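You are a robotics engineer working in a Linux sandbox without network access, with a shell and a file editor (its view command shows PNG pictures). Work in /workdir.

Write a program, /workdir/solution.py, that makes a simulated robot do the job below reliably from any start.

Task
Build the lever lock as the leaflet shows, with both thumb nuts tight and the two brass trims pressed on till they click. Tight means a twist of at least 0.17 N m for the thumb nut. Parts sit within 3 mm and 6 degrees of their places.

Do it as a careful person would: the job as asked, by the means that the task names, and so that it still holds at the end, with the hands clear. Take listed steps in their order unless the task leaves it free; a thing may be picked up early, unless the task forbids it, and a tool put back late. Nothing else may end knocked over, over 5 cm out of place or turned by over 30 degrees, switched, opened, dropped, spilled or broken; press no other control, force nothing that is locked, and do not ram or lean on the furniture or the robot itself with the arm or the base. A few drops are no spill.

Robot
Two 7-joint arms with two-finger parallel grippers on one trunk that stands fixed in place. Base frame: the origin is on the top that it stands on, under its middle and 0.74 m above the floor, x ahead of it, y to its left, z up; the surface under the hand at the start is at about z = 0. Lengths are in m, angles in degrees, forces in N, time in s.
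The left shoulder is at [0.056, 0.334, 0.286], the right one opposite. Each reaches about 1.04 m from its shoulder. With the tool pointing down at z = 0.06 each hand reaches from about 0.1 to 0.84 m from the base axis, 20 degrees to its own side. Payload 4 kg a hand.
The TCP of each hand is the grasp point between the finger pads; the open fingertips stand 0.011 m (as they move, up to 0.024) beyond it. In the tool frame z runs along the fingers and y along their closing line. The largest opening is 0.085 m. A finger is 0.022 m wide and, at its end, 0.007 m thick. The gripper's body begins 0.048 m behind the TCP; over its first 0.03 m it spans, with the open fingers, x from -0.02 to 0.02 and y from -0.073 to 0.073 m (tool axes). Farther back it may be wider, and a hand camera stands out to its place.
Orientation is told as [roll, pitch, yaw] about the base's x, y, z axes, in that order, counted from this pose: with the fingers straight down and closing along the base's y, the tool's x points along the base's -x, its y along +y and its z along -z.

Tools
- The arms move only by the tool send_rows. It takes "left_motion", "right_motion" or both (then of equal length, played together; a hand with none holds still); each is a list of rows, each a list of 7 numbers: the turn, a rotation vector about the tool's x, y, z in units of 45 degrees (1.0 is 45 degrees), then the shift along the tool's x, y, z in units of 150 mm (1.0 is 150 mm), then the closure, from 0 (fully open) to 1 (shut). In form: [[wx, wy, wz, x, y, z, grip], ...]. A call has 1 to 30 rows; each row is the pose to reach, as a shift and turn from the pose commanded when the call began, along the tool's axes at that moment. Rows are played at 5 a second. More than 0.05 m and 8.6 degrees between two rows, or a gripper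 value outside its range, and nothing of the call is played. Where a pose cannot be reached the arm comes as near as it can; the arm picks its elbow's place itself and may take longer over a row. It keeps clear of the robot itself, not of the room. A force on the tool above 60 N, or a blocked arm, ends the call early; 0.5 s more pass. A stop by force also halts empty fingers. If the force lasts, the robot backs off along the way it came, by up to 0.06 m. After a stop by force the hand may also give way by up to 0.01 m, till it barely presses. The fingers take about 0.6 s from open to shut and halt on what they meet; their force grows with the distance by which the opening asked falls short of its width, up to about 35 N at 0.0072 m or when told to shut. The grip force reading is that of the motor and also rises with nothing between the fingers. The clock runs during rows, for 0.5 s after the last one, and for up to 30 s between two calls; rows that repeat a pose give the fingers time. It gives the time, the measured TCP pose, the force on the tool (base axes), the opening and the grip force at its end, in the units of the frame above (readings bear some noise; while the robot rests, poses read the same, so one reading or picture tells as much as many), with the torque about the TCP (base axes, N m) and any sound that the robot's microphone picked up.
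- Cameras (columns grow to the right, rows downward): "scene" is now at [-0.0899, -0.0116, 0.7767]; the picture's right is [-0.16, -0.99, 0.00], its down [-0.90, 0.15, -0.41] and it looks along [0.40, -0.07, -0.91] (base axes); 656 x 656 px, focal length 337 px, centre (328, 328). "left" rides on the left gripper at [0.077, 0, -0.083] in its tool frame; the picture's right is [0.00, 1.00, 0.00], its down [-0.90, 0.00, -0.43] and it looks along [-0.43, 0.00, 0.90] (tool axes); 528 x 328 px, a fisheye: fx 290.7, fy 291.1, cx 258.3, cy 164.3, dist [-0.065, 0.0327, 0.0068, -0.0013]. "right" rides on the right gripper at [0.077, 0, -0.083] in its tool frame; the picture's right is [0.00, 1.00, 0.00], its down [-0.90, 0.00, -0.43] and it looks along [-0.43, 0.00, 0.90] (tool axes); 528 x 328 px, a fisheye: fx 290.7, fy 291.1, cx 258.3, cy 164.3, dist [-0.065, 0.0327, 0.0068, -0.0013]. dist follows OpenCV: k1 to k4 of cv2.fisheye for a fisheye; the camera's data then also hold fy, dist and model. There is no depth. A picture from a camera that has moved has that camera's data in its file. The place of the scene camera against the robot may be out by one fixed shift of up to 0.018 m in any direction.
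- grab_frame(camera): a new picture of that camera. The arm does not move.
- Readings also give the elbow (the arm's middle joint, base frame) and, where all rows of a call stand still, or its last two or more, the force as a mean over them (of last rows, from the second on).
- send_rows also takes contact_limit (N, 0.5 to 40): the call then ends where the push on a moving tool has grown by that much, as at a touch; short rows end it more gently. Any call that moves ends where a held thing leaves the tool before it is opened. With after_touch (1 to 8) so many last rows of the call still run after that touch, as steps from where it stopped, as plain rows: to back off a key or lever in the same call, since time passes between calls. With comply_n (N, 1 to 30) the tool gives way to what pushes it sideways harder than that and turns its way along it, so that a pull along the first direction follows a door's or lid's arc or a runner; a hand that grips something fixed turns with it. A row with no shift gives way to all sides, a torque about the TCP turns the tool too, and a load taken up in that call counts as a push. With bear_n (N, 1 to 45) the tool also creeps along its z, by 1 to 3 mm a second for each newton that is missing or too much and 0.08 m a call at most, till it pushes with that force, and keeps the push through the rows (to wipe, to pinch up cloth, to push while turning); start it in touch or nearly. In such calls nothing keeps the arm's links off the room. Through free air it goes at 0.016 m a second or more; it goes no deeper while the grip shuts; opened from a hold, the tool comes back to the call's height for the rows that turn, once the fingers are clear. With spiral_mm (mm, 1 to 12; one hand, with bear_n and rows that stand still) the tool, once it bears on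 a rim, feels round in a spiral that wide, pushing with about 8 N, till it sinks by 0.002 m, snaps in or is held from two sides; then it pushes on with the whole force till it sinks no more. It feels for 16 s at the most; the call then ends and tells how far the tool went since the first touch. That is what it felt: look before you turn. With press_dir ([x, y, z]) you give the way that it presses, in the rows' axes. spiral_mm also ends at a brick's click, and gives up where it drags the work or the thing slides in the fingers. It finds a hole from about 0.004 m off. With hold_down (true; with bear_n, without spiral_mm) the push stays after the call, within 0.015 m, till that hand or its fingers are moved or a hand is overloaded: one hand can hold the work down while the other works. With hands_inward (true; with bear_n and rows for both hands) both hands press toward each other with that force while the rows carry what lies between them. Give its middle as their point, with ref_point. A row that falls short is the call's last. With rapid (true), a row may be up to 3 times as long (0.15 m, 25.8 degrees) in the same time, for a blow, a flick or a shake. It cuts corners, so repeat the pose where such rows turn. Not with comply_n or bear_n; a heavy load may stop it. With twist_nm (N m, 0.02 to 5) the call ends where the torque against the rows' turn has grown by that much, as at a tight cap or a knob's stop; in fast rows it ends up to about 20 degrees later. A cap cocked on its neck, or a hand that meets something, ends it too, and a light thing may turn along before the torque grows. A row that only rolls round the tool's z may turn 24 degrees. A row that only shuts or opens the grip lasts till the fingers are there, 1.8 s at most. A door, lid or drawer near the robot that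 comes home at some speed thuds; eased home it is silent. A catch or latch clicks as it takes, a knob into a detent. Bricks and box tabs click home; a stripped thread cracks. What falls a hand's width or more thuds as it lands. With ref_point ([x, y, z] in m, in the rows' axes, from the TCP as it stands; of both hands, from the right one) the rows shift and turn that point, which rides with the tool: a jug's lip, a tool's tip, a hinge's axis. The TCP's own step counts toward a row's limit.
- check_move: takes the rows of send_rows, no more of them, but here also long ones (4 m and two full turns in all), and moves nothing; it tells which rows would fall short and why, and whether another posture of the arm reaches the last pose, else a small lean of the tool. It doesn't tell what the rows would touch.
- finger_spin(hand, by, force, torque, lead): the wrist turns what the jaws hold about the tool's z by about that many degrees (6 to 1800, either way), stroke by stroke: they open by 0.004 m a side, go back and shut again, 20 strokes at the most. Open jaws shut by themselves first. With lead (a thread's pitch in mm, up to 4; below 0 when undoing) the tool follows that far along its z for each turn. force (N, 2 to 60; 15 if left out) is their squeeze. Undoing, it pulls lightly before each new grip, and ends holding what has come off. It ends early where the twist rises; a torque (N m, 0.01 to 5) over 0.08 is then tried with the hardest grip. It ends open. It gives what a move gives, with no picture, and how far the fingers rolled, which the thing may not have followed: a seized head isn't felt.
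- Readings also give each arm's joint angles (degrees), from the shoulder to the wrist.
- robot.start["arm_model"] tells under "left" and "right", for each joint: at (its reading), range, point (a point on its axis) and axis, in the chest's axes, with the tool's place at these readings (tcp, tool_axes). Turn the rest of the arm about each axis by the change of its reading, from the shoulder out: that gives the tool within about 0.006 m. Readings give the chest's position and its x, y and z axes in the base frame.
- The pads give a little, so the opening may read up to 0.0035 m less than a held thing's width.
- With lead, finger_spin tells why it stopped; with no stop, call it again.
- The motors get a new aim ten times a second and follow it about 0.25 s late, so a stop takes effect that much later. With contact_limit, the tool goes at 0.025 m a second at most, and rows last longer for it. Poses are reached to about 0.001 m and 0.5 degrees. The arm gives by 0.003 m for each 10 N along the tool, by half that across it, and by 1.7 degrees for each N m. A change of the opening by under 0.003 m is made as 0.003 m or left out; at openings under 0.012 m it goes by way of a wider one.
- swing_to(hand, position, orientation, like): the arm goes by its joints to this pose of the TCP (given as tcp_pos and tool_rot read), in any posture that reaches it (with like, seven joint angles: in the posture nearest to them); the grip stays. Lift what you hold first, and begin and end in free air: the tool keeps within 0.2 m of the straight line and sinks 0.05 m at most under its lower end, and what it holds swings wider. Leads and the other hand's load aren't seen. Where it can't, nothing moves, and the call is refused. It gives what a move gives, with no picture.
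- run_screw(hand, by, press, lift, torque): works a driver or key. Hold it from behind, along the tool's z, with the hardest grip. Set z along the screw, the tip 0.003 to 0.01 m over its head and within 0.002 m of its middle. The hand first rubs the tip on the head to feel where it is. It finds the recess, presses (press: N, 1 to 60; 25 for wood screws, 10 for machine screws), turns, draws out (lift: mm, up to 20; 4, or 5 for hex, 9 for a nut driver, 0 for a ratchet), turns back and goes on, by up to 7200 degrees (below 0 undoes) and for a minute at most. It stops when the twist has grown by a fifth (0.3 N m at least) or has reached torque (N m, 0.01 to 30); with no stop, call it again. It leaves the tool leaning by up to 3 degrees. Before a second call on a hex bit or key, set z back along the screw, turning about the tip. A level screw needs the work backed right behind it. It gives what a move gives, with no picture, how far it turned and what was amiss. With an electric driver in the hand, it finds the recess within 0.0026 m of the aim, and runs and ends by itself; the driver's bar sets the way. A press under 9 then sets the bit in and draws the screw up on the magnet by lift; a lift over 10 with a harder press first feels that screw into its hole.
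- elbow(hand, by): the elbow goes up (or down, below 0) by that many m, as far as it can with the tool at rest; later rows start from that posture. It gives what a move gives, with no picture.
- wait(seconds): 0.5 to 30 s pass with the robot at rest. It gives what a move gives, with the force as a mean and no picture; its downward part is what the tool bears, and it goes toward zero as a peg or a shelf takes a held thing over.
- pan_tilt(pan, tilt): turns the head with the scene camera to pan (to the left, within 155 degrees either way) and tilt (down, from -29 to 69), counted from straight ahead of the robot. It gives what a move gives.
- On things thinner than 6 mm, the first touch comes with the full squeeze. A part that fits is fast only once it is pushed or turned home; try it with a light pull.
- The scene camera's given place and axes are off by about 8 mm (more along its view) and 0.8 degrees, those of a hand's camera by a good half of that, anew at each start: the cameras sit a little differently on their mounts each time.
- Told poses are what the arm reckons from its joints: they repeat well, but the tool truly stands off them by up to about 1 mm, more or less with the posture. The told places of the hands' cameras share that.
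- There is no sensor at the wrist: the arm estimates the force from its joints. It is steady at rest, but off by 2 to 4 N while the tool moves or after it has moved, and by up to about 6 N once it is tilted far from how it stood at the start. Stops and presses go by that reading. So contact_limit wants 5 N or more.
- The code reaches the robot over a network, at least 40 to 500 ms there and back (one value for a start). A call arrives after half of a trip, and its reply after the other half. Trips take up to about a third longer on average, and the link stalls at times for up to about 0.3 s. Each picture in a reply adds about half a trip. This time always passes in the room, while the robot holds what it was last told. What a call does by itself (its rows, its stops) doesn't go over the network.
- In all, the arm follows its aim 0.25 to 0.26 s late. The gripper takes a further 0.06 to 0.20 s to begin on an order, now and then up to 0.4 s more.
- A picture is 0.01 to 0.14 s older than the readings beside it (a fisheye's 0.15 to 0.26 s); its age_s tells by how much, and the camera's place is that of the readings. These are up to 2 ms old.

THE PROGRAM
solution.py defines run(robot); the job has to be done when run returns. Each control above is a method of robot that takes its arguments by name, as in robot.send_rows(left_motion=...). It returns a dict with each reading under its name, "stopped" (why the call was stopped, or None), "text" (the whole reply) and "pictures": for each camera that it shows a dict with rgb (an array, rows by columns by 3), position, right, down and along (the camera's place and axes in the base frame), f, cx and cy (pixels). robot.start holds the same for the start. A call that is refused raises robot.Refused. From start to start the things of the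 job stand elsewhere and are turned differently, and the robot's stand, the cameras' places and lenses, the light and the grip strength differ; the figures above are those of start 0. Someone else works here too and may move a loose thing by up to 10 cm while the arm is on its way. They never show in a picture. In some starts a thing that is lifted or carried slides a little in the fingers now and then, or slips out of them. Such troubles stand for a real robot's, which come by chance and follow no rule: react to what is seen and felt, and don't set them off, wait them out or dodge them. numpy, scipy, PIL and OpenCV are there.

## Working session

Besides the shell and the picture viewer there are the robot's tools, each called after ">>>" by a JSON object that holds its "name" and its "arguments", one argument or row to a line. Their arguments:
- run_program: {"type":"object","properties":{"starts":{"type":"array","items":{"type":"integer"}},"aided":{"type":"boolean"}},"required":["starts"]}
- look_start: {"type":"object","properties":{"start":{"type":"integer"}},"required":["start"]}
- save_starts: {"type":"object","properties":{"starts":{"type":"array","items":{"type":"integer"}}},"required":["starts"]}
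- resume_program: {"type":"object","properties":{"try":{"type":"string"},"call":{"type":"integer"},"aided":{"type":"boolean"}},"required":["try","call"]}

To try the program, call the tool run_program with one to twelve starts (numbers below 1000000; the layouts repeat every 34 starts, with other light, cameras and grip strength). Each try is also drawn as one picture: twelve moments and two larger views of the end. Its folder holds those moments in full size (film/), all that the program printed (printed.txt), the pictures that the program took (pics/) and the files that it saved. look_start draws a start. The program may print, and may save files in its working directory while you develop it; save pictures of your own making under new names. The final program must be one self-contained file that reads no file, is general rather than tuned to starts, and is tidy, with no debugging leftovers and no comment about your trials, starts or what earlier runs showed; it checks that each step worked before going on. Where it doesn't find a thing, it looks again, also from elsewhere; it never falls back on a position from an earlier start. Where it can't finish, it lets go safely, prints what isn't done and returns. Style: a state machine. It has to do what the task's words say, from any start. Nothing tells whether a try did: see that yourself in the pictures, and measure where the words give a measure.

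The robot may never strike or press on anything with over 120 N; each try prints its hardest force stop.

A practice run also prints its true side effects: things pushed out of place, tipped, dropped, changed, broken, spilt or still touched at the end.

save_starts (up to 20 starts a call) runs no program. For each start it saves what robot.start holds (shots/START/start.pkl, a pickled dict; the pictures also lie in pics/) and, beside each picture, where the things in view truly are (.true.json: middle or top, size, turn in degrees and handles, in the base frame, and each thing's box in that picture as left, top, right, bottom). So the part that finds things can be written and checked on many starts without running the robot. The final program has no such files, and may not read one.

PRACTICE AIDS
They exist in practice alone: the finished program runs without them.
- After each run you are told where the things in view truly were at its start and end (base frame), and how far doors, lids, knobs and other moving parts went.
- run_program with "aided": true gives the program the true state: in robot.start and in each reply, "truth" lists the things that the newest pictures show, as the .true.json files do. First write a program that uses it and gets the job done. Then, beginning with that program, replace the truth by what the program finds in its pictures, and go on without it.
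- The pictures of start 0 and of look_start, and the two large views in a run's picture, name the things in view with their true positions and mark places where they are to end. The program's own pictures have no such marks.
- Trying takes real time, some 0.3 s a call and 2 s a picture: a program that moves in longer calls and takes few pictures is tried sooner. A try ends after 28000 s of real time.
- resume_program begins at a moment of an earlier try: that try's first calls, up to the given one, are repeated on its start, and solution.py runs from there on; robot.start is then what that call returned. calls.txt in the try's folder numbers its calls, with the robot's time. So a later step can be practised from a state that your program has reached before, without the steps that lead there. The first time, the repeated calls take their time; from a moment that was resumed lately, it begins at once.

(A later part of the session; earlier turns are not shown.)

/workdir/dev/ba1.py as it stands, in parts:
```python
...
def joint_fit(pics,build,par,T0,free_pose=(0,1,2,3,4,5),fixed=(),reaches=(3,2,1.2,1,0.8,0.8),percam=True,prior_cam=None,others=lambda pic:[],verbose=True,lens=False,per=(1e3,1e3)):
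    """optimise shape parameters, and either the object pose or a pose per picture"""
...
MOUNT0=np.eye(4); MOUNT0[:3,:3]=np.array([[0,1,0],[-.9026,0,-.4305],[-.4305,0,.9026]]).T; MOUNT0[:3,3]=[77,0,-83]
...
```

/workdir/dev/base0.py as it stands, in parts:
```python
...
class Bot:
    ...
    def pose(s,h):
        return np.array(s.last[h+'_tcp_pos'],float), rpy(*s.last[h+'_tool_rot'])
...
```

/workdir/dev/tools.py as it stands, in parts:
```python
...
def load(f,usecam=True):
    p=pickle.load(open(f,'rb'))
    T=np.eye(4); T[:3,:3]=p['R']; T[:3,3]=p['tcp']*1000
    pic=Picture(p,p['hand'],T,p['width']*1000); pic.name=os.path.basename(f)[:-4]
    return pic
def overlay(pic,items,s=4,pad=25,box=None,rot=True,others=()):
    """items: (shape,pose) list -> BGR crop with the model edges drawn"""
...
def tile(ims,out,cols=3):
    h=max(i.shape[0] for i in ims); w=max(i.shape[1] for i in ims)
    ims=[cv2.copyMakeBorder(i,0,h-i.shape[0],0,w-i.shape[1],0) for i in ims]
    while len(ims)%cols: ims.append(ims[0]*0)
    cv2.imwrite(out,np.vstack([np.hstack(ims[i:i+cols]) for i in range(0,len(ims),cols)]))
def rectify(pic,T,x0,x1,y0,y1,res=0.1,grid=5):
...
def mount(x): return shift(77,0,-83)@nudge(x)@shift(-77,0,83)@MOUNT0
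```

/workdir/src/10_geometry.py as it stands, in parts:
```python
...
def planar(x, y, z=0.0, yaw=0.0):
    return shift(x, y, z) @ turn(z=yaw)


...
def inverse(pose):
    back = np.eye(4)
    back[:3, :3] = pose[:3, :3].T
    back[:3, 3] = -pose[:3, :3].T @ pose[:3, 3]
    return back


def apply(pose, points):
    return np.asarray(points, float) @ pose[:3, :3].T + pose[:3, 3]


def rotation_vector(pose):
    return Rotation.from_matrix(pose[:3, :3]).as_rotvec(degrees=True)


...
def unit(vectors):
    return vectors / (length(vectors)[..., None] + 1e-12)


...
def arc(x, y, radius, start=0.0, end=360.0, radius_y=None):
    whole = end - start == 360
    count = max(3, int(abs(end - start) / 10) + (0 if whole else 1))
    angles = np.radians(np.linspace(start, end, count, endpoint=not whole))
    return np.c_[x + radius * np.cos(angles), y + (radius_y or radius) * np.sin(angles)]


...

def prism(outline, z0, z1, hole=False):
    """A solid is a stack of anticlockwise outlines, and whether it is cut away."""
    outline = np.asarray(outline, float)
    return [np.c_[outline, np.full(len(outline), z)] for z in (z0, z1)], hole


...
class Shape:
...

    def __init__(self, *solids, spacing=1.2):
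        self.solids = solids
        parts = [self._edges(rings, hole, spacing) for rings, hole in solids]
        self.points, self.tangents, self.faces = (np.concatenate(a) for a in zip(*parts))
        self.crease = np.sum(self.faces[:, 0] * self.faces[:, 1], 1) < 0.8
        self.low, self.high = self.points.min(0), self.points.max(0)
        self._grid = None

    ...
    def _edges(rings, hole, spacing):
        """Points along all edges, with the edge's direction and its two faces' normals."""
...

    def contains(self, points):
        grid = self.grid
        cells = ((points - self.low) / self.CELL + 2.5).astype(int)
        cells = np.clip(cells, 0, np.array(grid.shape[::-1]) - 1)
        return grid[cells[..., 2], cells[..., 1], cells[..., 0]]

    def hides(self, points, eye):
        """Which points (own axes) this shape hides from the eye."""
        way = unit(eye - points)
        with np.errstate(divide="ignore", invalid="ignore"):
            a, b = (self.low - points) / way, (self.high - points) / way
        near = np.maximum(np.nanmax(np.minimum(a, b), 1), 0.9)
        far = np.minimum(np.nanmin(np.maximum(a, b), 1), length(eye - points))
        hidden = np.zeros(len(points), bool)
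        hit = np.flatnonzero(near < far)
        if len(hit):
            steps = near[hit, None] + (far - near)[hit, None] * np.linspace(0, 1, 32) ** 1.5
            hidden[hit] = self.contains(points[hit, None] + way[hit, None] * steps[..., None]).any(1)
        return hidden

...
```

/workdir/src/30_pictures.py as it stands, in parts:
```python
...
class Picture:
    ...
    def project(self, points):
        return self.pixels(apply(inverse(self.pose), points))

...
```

View /workdir/v/a.png

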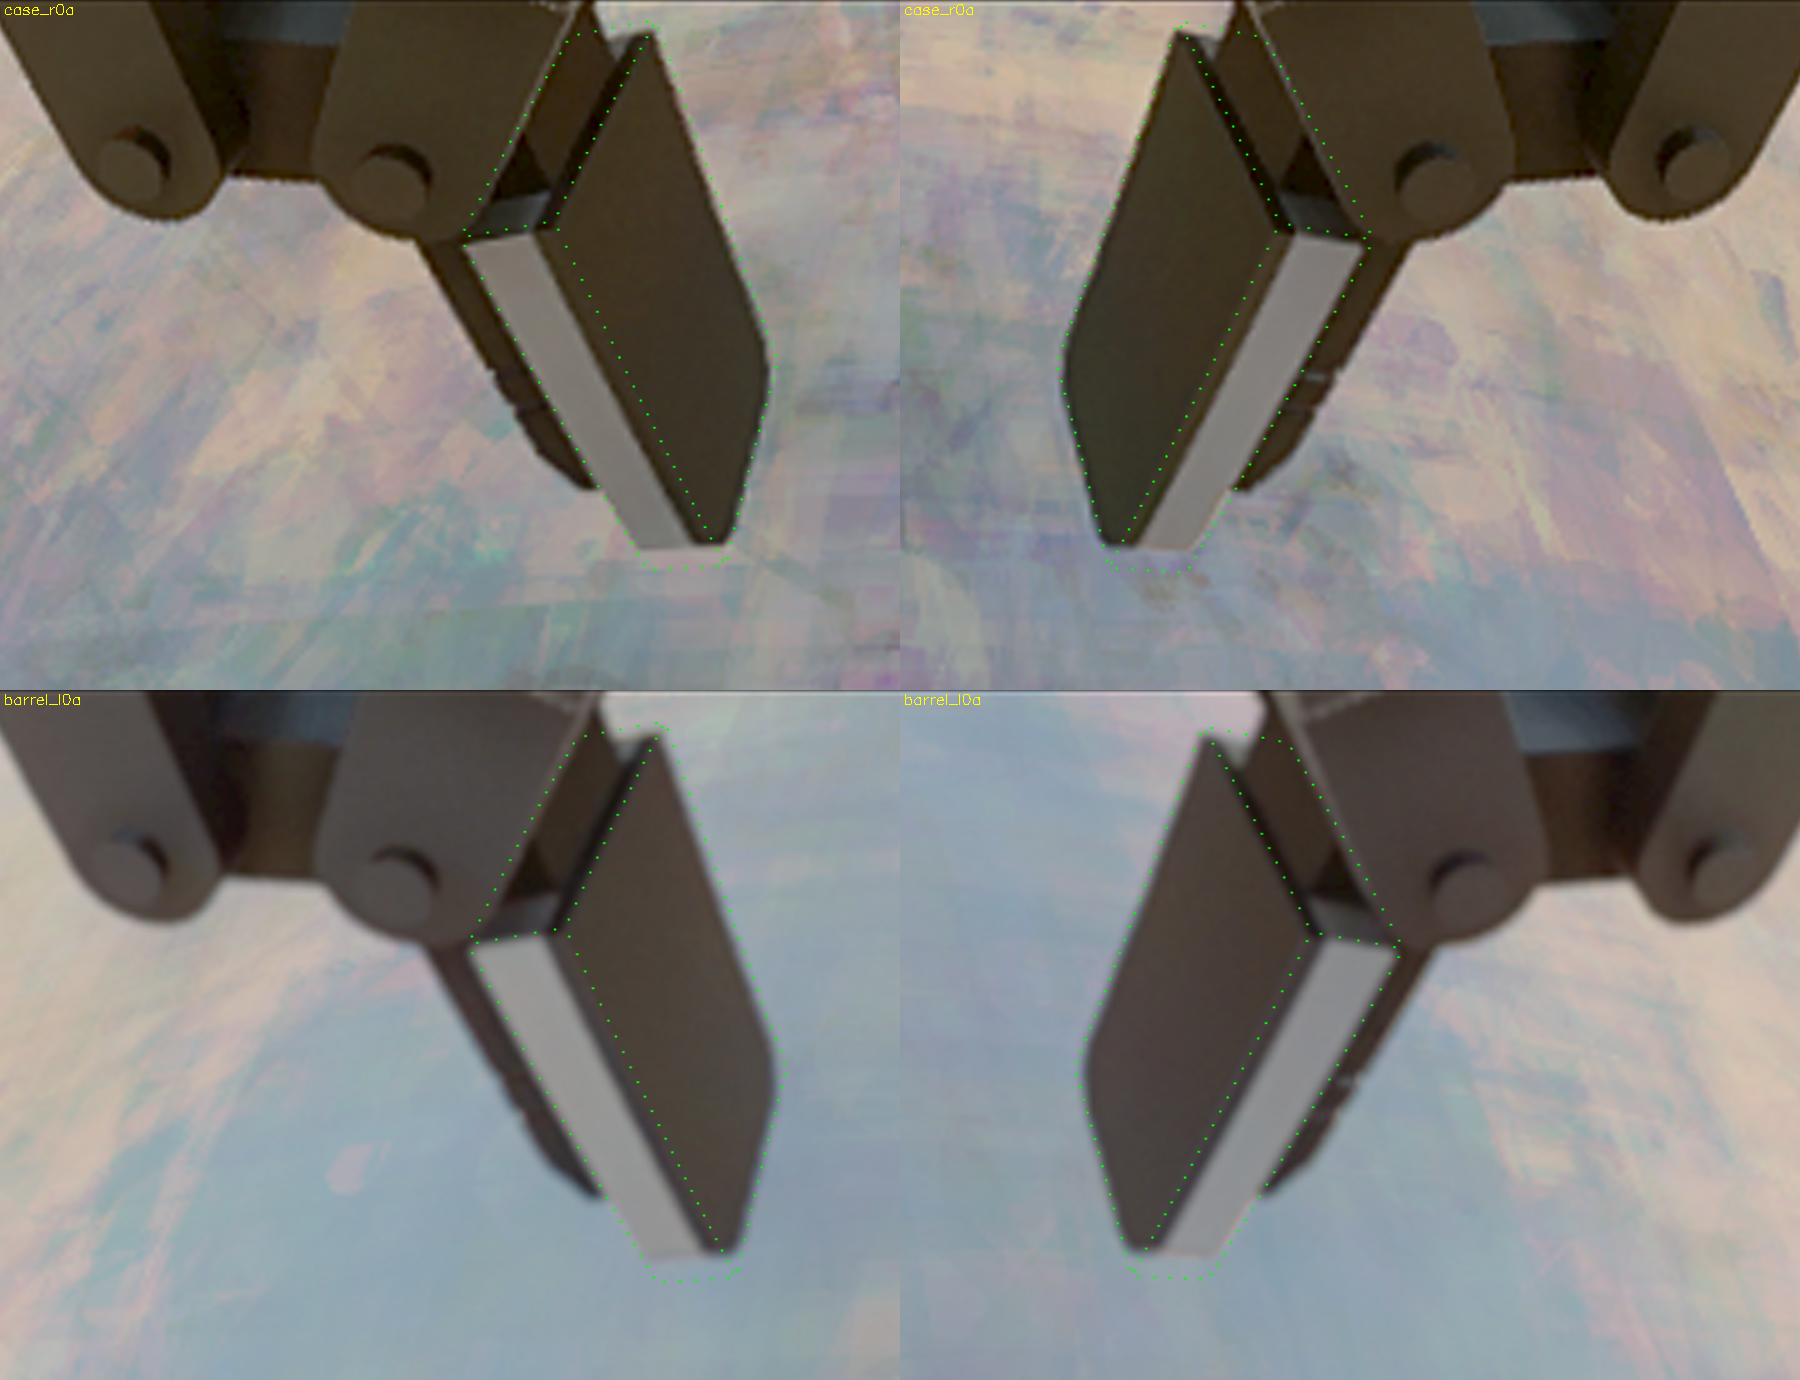

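```bash
cd /workdir; python3 - <<'EOF'
import re
s=open('src/10_geometry.py').read()
s=s.replace('''    def __init__(self, *solids, spacing=1.2):
        self.solids = solids
        parts = [self._edges(rings, hole, spacing) for rings, hole in solids]
        self.points, self.tangents, self.faces = (np.concatenate(a) for a in zip(*parts))
        self.crease = np.sum(self.faces[:, 0] * self.faces[:, 1], 1) < 0.8
        self.low, self.high = self.points.min(0), self.points.max(0)
''','''    def __init__(self, *solids, spacing=1.2, pose=np.eye(4)):
        """The solids are drawn in axes of their own, which `pose` puts into the shape's."""
        self.solids, self.drawn = solids, inverse(pose)
        parts = [self._edges(rings, hole, spacing) for rings, hole in solids]
        points, tangents, faces = (np.concatenate(a) for a in zip(*parts))
        self.low, self.high = points.min(0), points.max(0)
        self.points, self.tangents, self.faces = apply(pose, points), tangents @ pose[:3, :3].T, faces @ pose[:3, :3].T
        self.crease = np.sum(faces[:, 0] * faces[:, 1], 1) < 0.8
''')
s=s.replace('''    def contains(self, points):
        grid = self.grid
''','''    def contains(self, points):
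        return self._contains(apply(self.drawn, points))

    def _contains(self, points):
        grid = self.grid
''')
s=s.replace('''        way = unit(eye - points)
        with''','''        points, eye = apply(self.drawn, points), apply(self.drawn, eye)
        way = unit(eye - points)
        with''')
s=s.replace("hidden[hit] = self.contains(","hidden[hit] = self._contains(")
s=s.replace('''def prism(outline''','''def rounded(x0, x1, y0, y1, radius):
    return np.r_[arc(x1 - radius, y1 - radius, radius, 0, 90), arc(x0 + radius, y1 - radius, radius, 90, 180),
                 arc(x0 + radius, y0 + radius, radius, 180, 270), arc(x1 - radius, y0 + radius, radius, 270, 360)]


def prism(outline''')
open('src/10_geometry.py','w').write(s)
EOF
cat > dev/fing.py <<'EOF'
__name__='x'
exec(open('/workdir/dev/ba1.py').read())
out=pickle.load(open('/workdir/dev/case1.pkl','rb'))
class Lines:
    """bare edge list"""
    def __init__(s,polys):
        P=[];T=[]
        for q,n in polys:
            q=np.array(q,float)
            for a,b in zip(q[:-1],q[1:]):
                t=(np.arange(n)+.5)/n; P.append(a+(b-a)*t[:,None]); T.append(np.tile(unit(b-a),(n,1)))
        s.points=np.concatenate(P); s.tangents=np.concatenate(T)
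    def visible(s,eye): return np.arange(len(s.points)),np.ones(len(s.points),bool)
def fshape(p):
    L=[]
    for s in (-1,1):
        L+=[([(11,s*p['y1'],p['za']+1),(11,s*p['y1'],p['zb']-1)],30),([(11,s*p['y2'],p['za']+1),(11,s*p['y2'],p['zb']-1)],30),
            ([(11,s*(p['y1']+.7),p['za']),(11,s*(p['y2']-.7),p['za'])],8),([(11,s*(p['y1']-1),p['zb']),(11,s*(p['y2']-.7),p['zb'])],8),
            ([(-11,s*p['y0'],p['za']+3),(-11,s*p['y0'],p['zb']-4)],25),([(-7,s*p['y3'],p['zb']),(8,s*p['y3'],p['zb'])],15)]
        for c,r,a0,a1,x in [((p['ky'],p['kz']),p['kr'],10,170,p['kx']),((p['jy'],p['jz']),p['jr'],100,150,p['jx'])]:
            a=arc(c[0],c[1],r,a0,a1) if c[0]==p['ky'] else arc(c[0],c[1],r,10,70)
            L+=[(np.c_[np.full(len(a),x),s*a[:,0],a[:,1]],2)]
    return Lines(L)
FP=dict(y0=43,y1=44.3,y2=49.6,y3=42.8,za=-26.5,zb=9.3,ky=67,kz=-33.5,kr=5.5,kx=13.5,jy=50,jz=-33.5,jr=6.5,jx=17.5)
if __name__=='x':
  sets={}
  for s,h in [(0,'r'),(0,'l'),(1,'r'),(1,'l')]:
    pics=[load(f) for f in sorted(glob.glob(f'/workdir/runs/005_start{s}/*_{h}[0-9]*.pkl'))][::4]
    for p in pics: p.pose=mount(out['cal',s,h])
    sets[s,h]=pics
    q,_=joint_fit(pics,fshape,FP,np.eye(4),free_pose=(),fixed=['kx','jx'],reaches=(4,3,2,1.5,1,1))
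  q,_=joint_fit(sum(sets.values(),[]),fshape,FP,np.eye(4),free_pose=(),fixed=['kx','jx'],reaches=(4,3,2,1.5,1,1))
  for k,pics in sets.items():
    _,Ts=joint_fit(pics,fshape,q,np.eye(4),fixed=list(q),percam=False,reaches=(3,2,1.5,1,1),verbose=False)
    _,T2=joint_fit(pics,fshape,q,np.eye(4),fixed=list(q),reaches=(3,2,1.5,1,1),verbose=False)
    print(k,Ts[0][:3,3],rotation_vector(Ts[0]),np.std([[*t[:3,3],*rotation_vector(t)] for t in T2],0))
  p=sets[0,'r'][2]; p.rgb=(255*(p.rgb/255)**.5).astype(np.uint8)
  tile([overlay(p,[(fshape(q),np.eye(4))],5,box=[330,190,510,328]),overlay(p,[(fshape(q),np.eye(4))],5,box=[10,190,190,328])],'/workdir/v/a.png',2)
EOF
python3 dev/fing.py
```

```text
rms 0.313 meanw 0.23 y0=42.90 y1=44.23 y2=49.45 y3=41.11 za=-25.87 zb=8.16 ky=66.87 kz=-33.49? kr=5.13 jy=50.25? jz=-32.24? jr=5.45?
rms 0.265 meanw 0.31 y0=43.03 y1=44.29 y2=49.59 y3=41.33 za=-25.64 zb=8.58 ky=67.24 kz=-33.89? kr=5.73 jy=50.04? jz=-33.91? jr=6.46?
rms 0.158 meanw 0.53 y0=42.91 y1=44.26 y2=49.51 y3=41.40 za=-26.16 zb=7.98 ky=67.04 kz=-34.53? kr=6.31 jy=49.97? jz=-32.15? jr=5.83?
rms 0.274 meanw 0.26 y0=43.01 y1=44.24 y2=49.46 y3=41.35 za=-26.25 zb=7.94 ky=66.95 kz=-33.92? kr=5.53? jy=50.70? jz=-33.29? jr=5.75?
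rms 0.242 meanw 0.31 y0=42.95 y1=44.26 y2=49.51 y3=41.32 za=-26.18 zb=8.25 ky=67.20 kz=-34.00 kr=5.75 jy=49.55? jz=-33.43? jr=6.78?
(0, 'r') [-0.07  0.22  0.21] [ 0.06 -0.22  0.05] [0.08 0.02 0.12 0.04 0.09 0.06]
(0, 'l') [0.05 0.19 0.36] [ 0.09 -0.23  0.1 ] [0.03 0.03 0.05 0.07 0.14 0.09]
(1, 'r') [-0.08  0.09 -0.11] [ 0.07 -0.28  0.13] [0.02 0.02 0.06 0.04 0.1  0.05]
(1, 'l') [-0.09  0.22 -0.32] [ 0.09 -0.57  0.09] [0.07 0.11 0.08 0.15 0.2  0.21]
```

View /workdir/v/a.png

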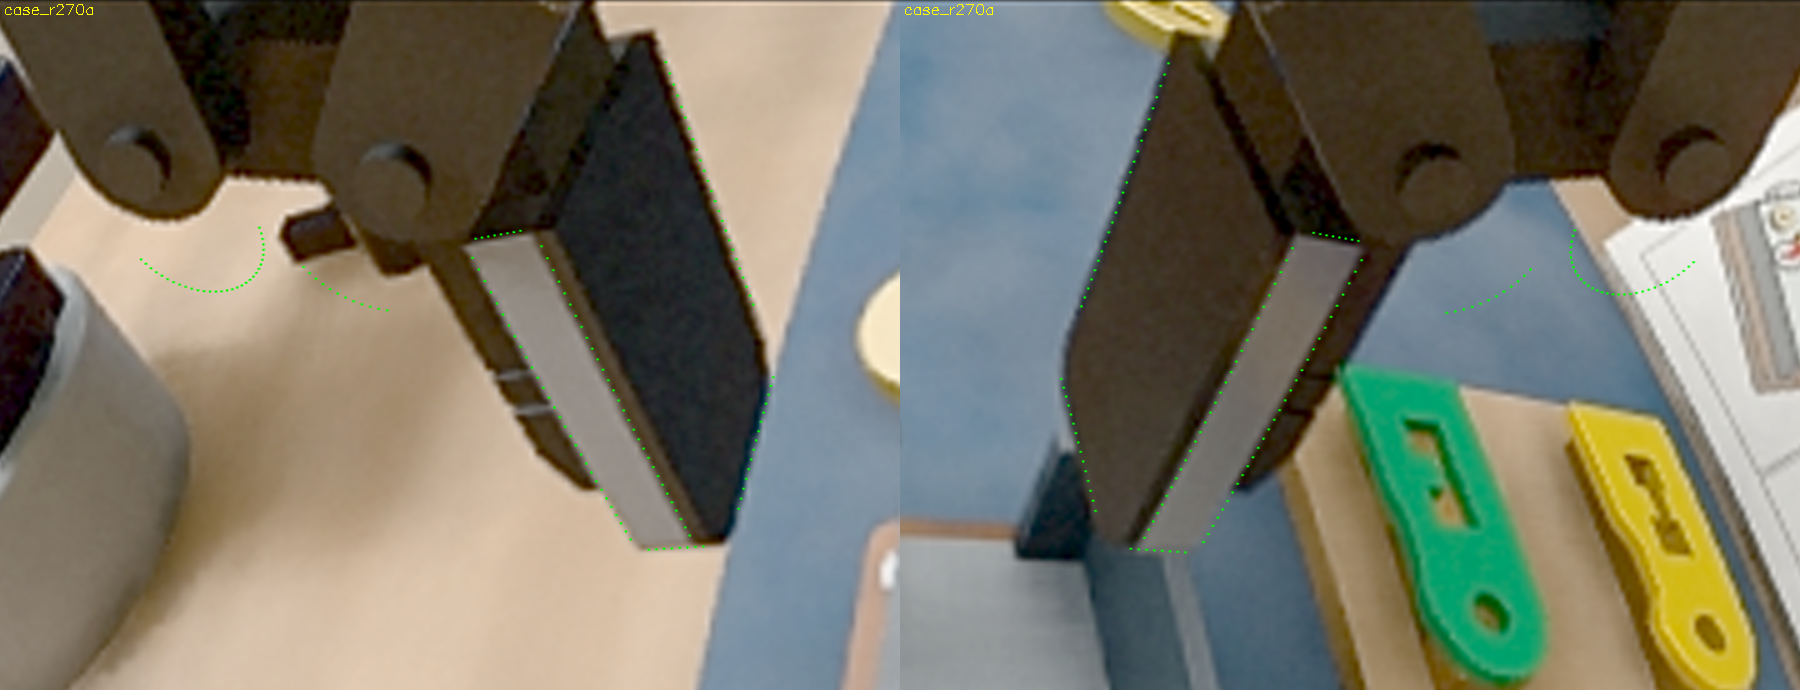

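```bash
cd /workdir; cat > dev/parts0.py <<'EOF'
__name__='y'
exec(open('/workdir/dev/ba1.py').read())
CAL=pickle.load(open('/workdir/dev/case1.pkl','rb'))
def views(s,pat):
    pics=[load(f) for f in sorted(glob.glob(f'/workdir/runs/005_start{s}/{pat}.pkl'))]
    for p in pics: p.pose=p.told@inverse(MOUNT0)@mount(CAL['cal',s,p.camera[0]])
    return pics
def raw(p,X,h=(60,60),s=4):
    c=np.round(p.project(np.array(X,float))).astype(int)
    return overlay(p,[],s,box=[c[0]-h[0],c[1]-h[1],c[0]+h[0],c[1]+h[1]])
EOF
cat > /tmp/a.py <<'EOF'
exec(open('/workdir/dev/parts0.py').read())
V=lambda s,n:views(s,n)[0]
ims=[raw(V(0,'latch_l0a'),(240,137,9),(170,60),2.6),raw(V(0,'latch_l180a'),(240,137,9),(170,60),2.6),raw(V(1,'latch_l0s'),(373,278,9),(170,60),2.6),raw(V(1,'dead_l90s'),(258,71,12),(170,60),2.6),raw(V(1,'dead_l90a'),(258,71,12),(170,60),2.6),raw(V(1,'dead_l270a'),(258,71,12),(170,60),2.6)]
ims+=[rectify(V(0,'latch_l0t'),planar(240,137,18,92),-68,68,-24,24,0.154),rectify(V(1,'dead_l90a'),planar(258,71,3,2),-68,68,-24,24,0.154)]
tile(ims,'v/a.png',2)
ims=[raw(V(1,'foll_'+n),(372,147,11),(55,55)) for n in ('l0a','l0s','l90a','l270a')]+[raw(V(1,'snib_'+n),(440,78,11),(55,55)) for n in ('l0a','l0s','l90a','l180a')]
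ims+=[rectify(V(1,'foll_l0t'),planar(372,147,22,44),-22,22,-22,22),rectify(V(1,'foll_l180t'),planar(372,147,22,44),-22,22,-22,22),rectify(V(1,'snib_l0t'),planar(440,78,20,136),-22,22,-22,22),rectify(V(1,'snib_l180t'),planar(440,78,20,136),-22,22,-22,22)]
tile(ims,'v/b.png',4)
EOF
python3 /tmp/a.py
```

```text
(no output)
```

View /workdir/v/a.png

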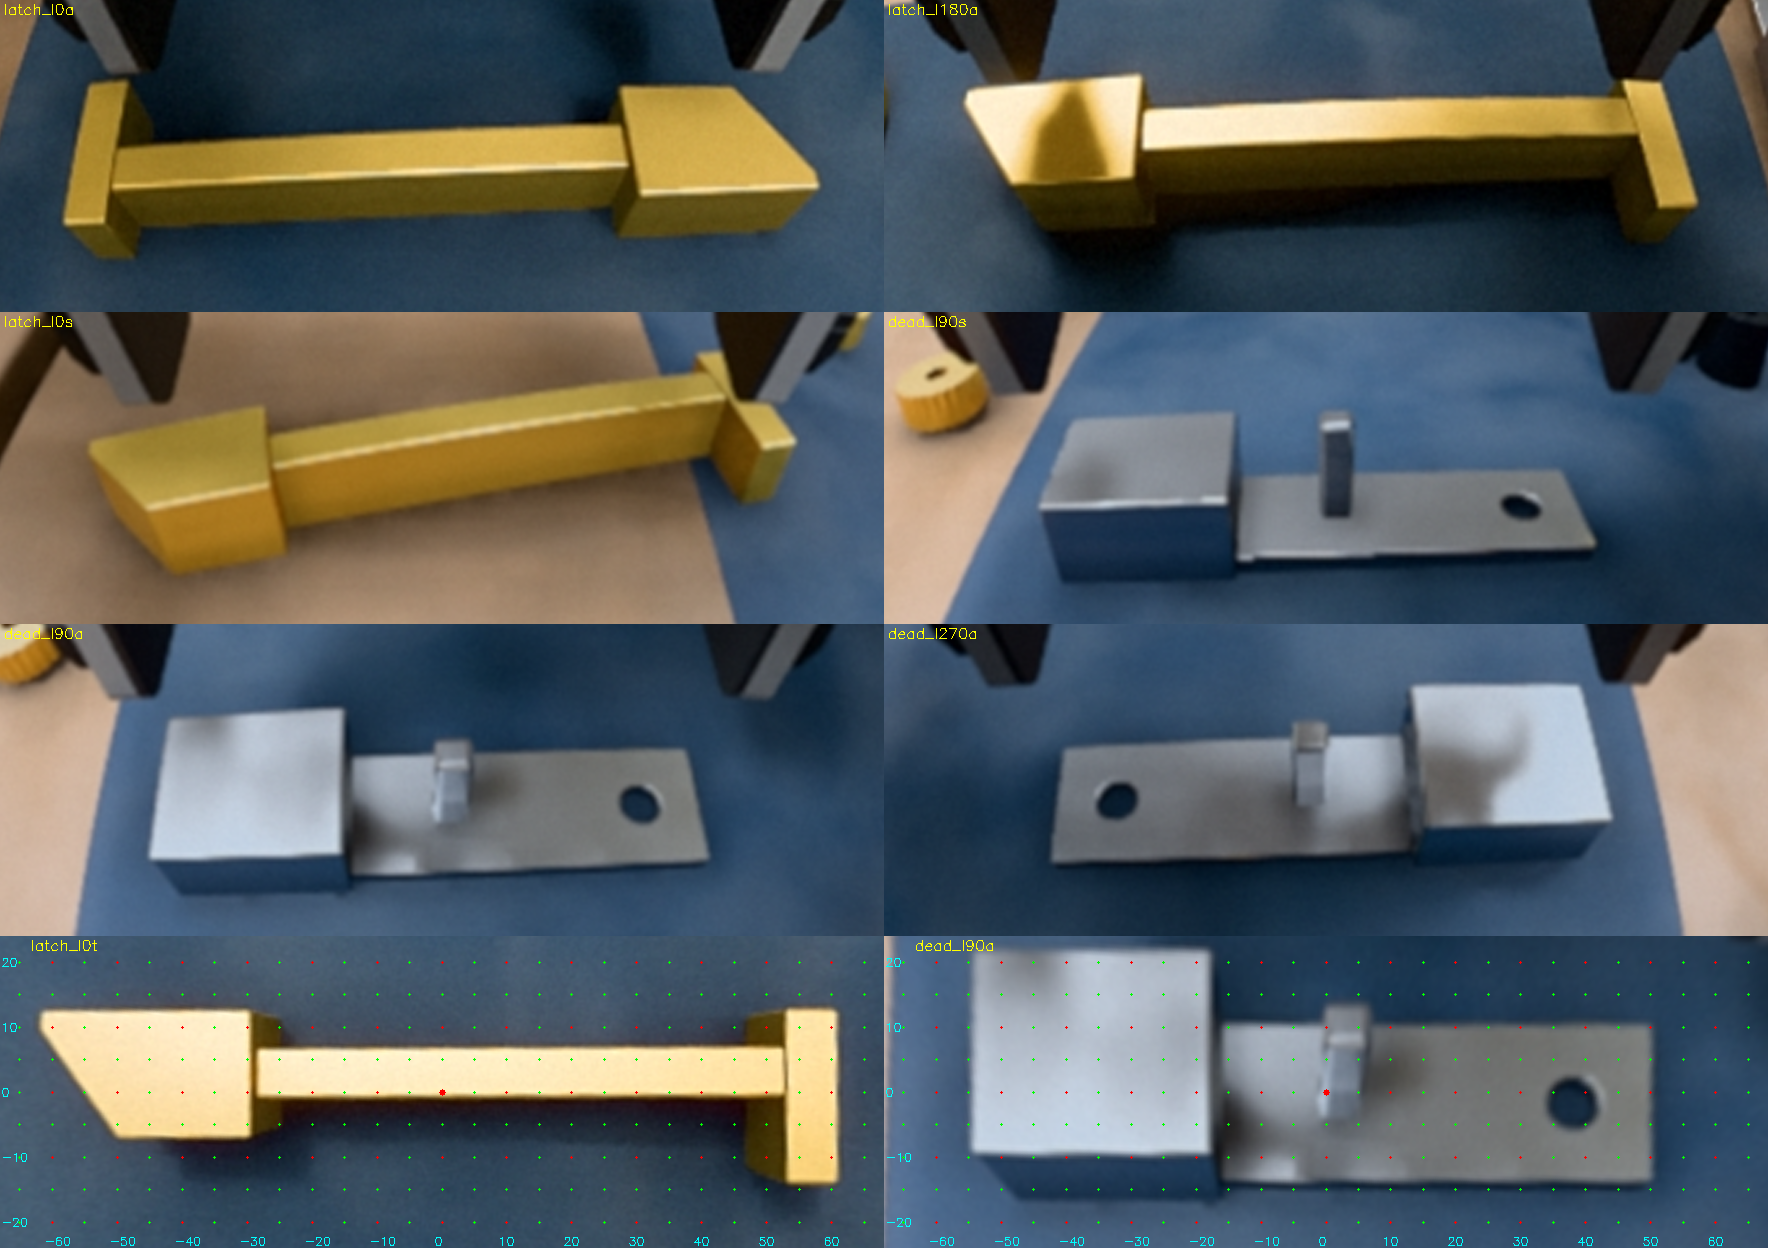

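View /workdir/v/b.png

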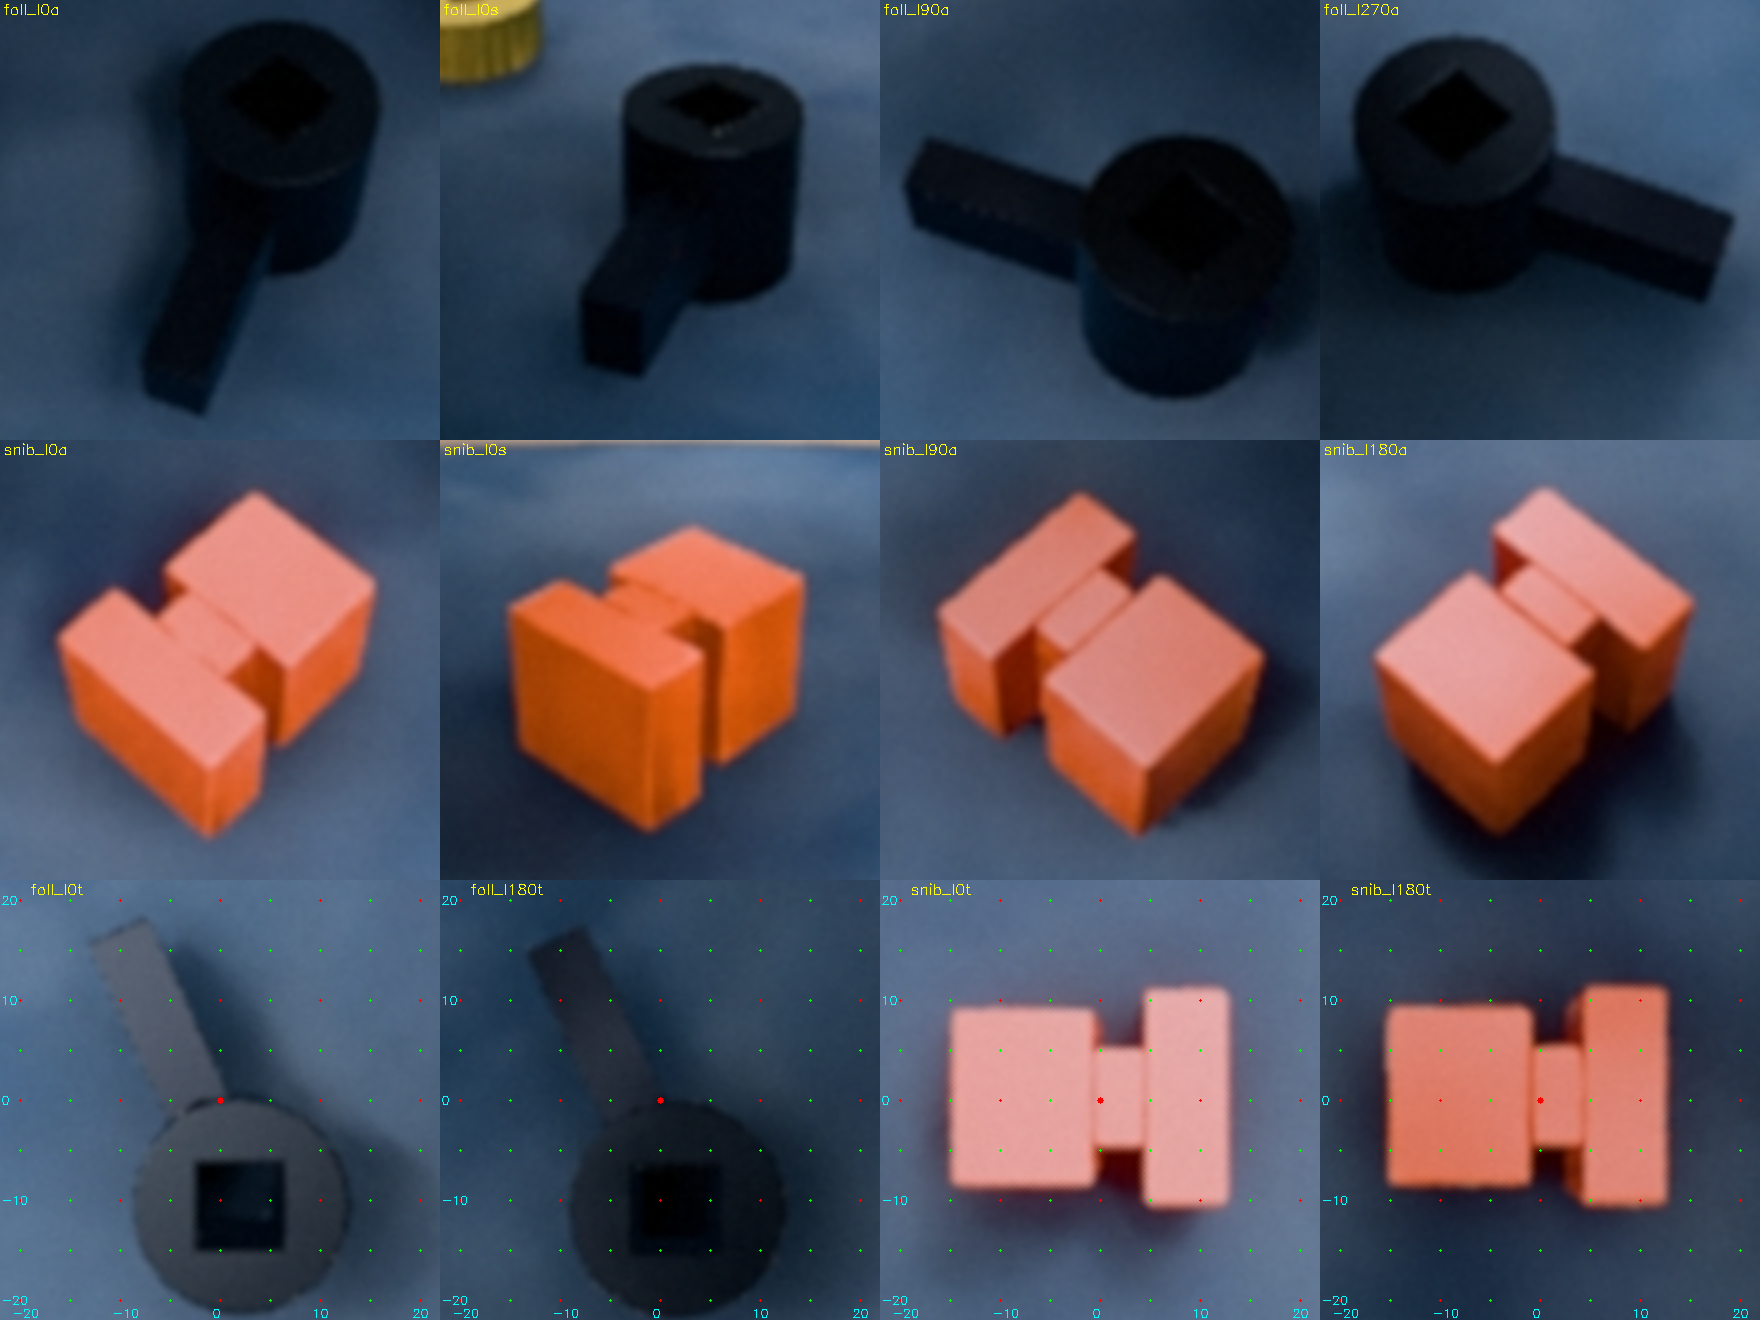

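```bash
cd /workdir; cat > /tmp/a.py <<'EOF'
exec(open('/workdir/dev/parts0.py').read())
V=lambda s,n:views(s,n)[0]
R=lambda s,n,X:raw(V(s,n),X,(55,55),3.2)
Q=lambda s,n,T,h=22:rectify(V(s,n),T,-h,h,-h,h,h/176)
ims=[R(1,'barrel_'+n,(579,150,11)) for n in ('l0s','l90a','l270a')]+[Q(1,'barrel_'+n,planar(579,150,22,150),16) for n in ('l0t','l180t')]
ims+=[R(0,'spring_'+n,(387,-128,7)) for n in ('r0t','r90a')]+[R(1,'spring_'+n,(478,-270,7)) for n in ('r0a','r270a')]+[Q(0,'spring_r0t',planar(387,-128,7,-140))]
ims+=[R(0,'rose_'+n,(218,28,5)) for n in ('l0a','l0s')]+[Q(0,'rose_l0t',planar(218,28,8,0))]+[R(0,'sleeve_r0s',(217,-212,13)),Q(0,'sleeve_r0t',planar(217,-212,25,0),16)]
ims+=[R(0,'oval_'+n,(412,150,5)) for n in ('l0a','l0s')]+[Q(0,'oval_l0t',planar(412,150,8,0))]+[R(0,'nut_l0s',(443,93,7)),Q(0,'nut_l0t',planar(443,93,14,0),16)]
tile(ims,'v/a.png',5)
ims=[raw(V(0,'key'+n),(452,-298,50),(65,85),3) for n in ('0a','0s','90a','90s','270s')]+[raw(V(0,'knob'+n),(507,-376,12),(65,85),3) for n in ('270a','270t')]+[raw(V(1,'knob'+n),(553,-415,34),(65,85),3) for n in ('0a','0s')]+[raw(V(0,'key270a'),(452,-298,50),(65,85),3)]
tile(ims,'v/b.png',5)
ims=[rectify(V(0,'lever1t'),planar(425,-111,20,-90),-36,36,-18,18,0.085),rectify(V(0,'lever0t'),planar(425,-17,20,-90),-36,36,-18,18,0.085),rectify(V(0,'lever2t'),planar(425,-205,20,-90),-36,36,-18,18,0.085),rectify(V(0,'lever1u'),planar(481,-111,20,-90),-36,36,-18,18,0.085),rectify(V(0,'lever0u'),planar(481,-17,20,-90),-36,36,-18,18,0.085),raw(V(0,'lever2s'),(445,-205,15),(140,70),3)]
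ims+=[rectify(V(1,'plate_r0t'),planar(254,-378,4,109),-85,85,-65,65,0.2,10),raw(V(1,'plate_r0s'),(254,-378,4),(170,130),2.5)]
tile(ims,'v/c.png',2)
EOF
python3 /tmp/a.py
```

```text
(no output)
```

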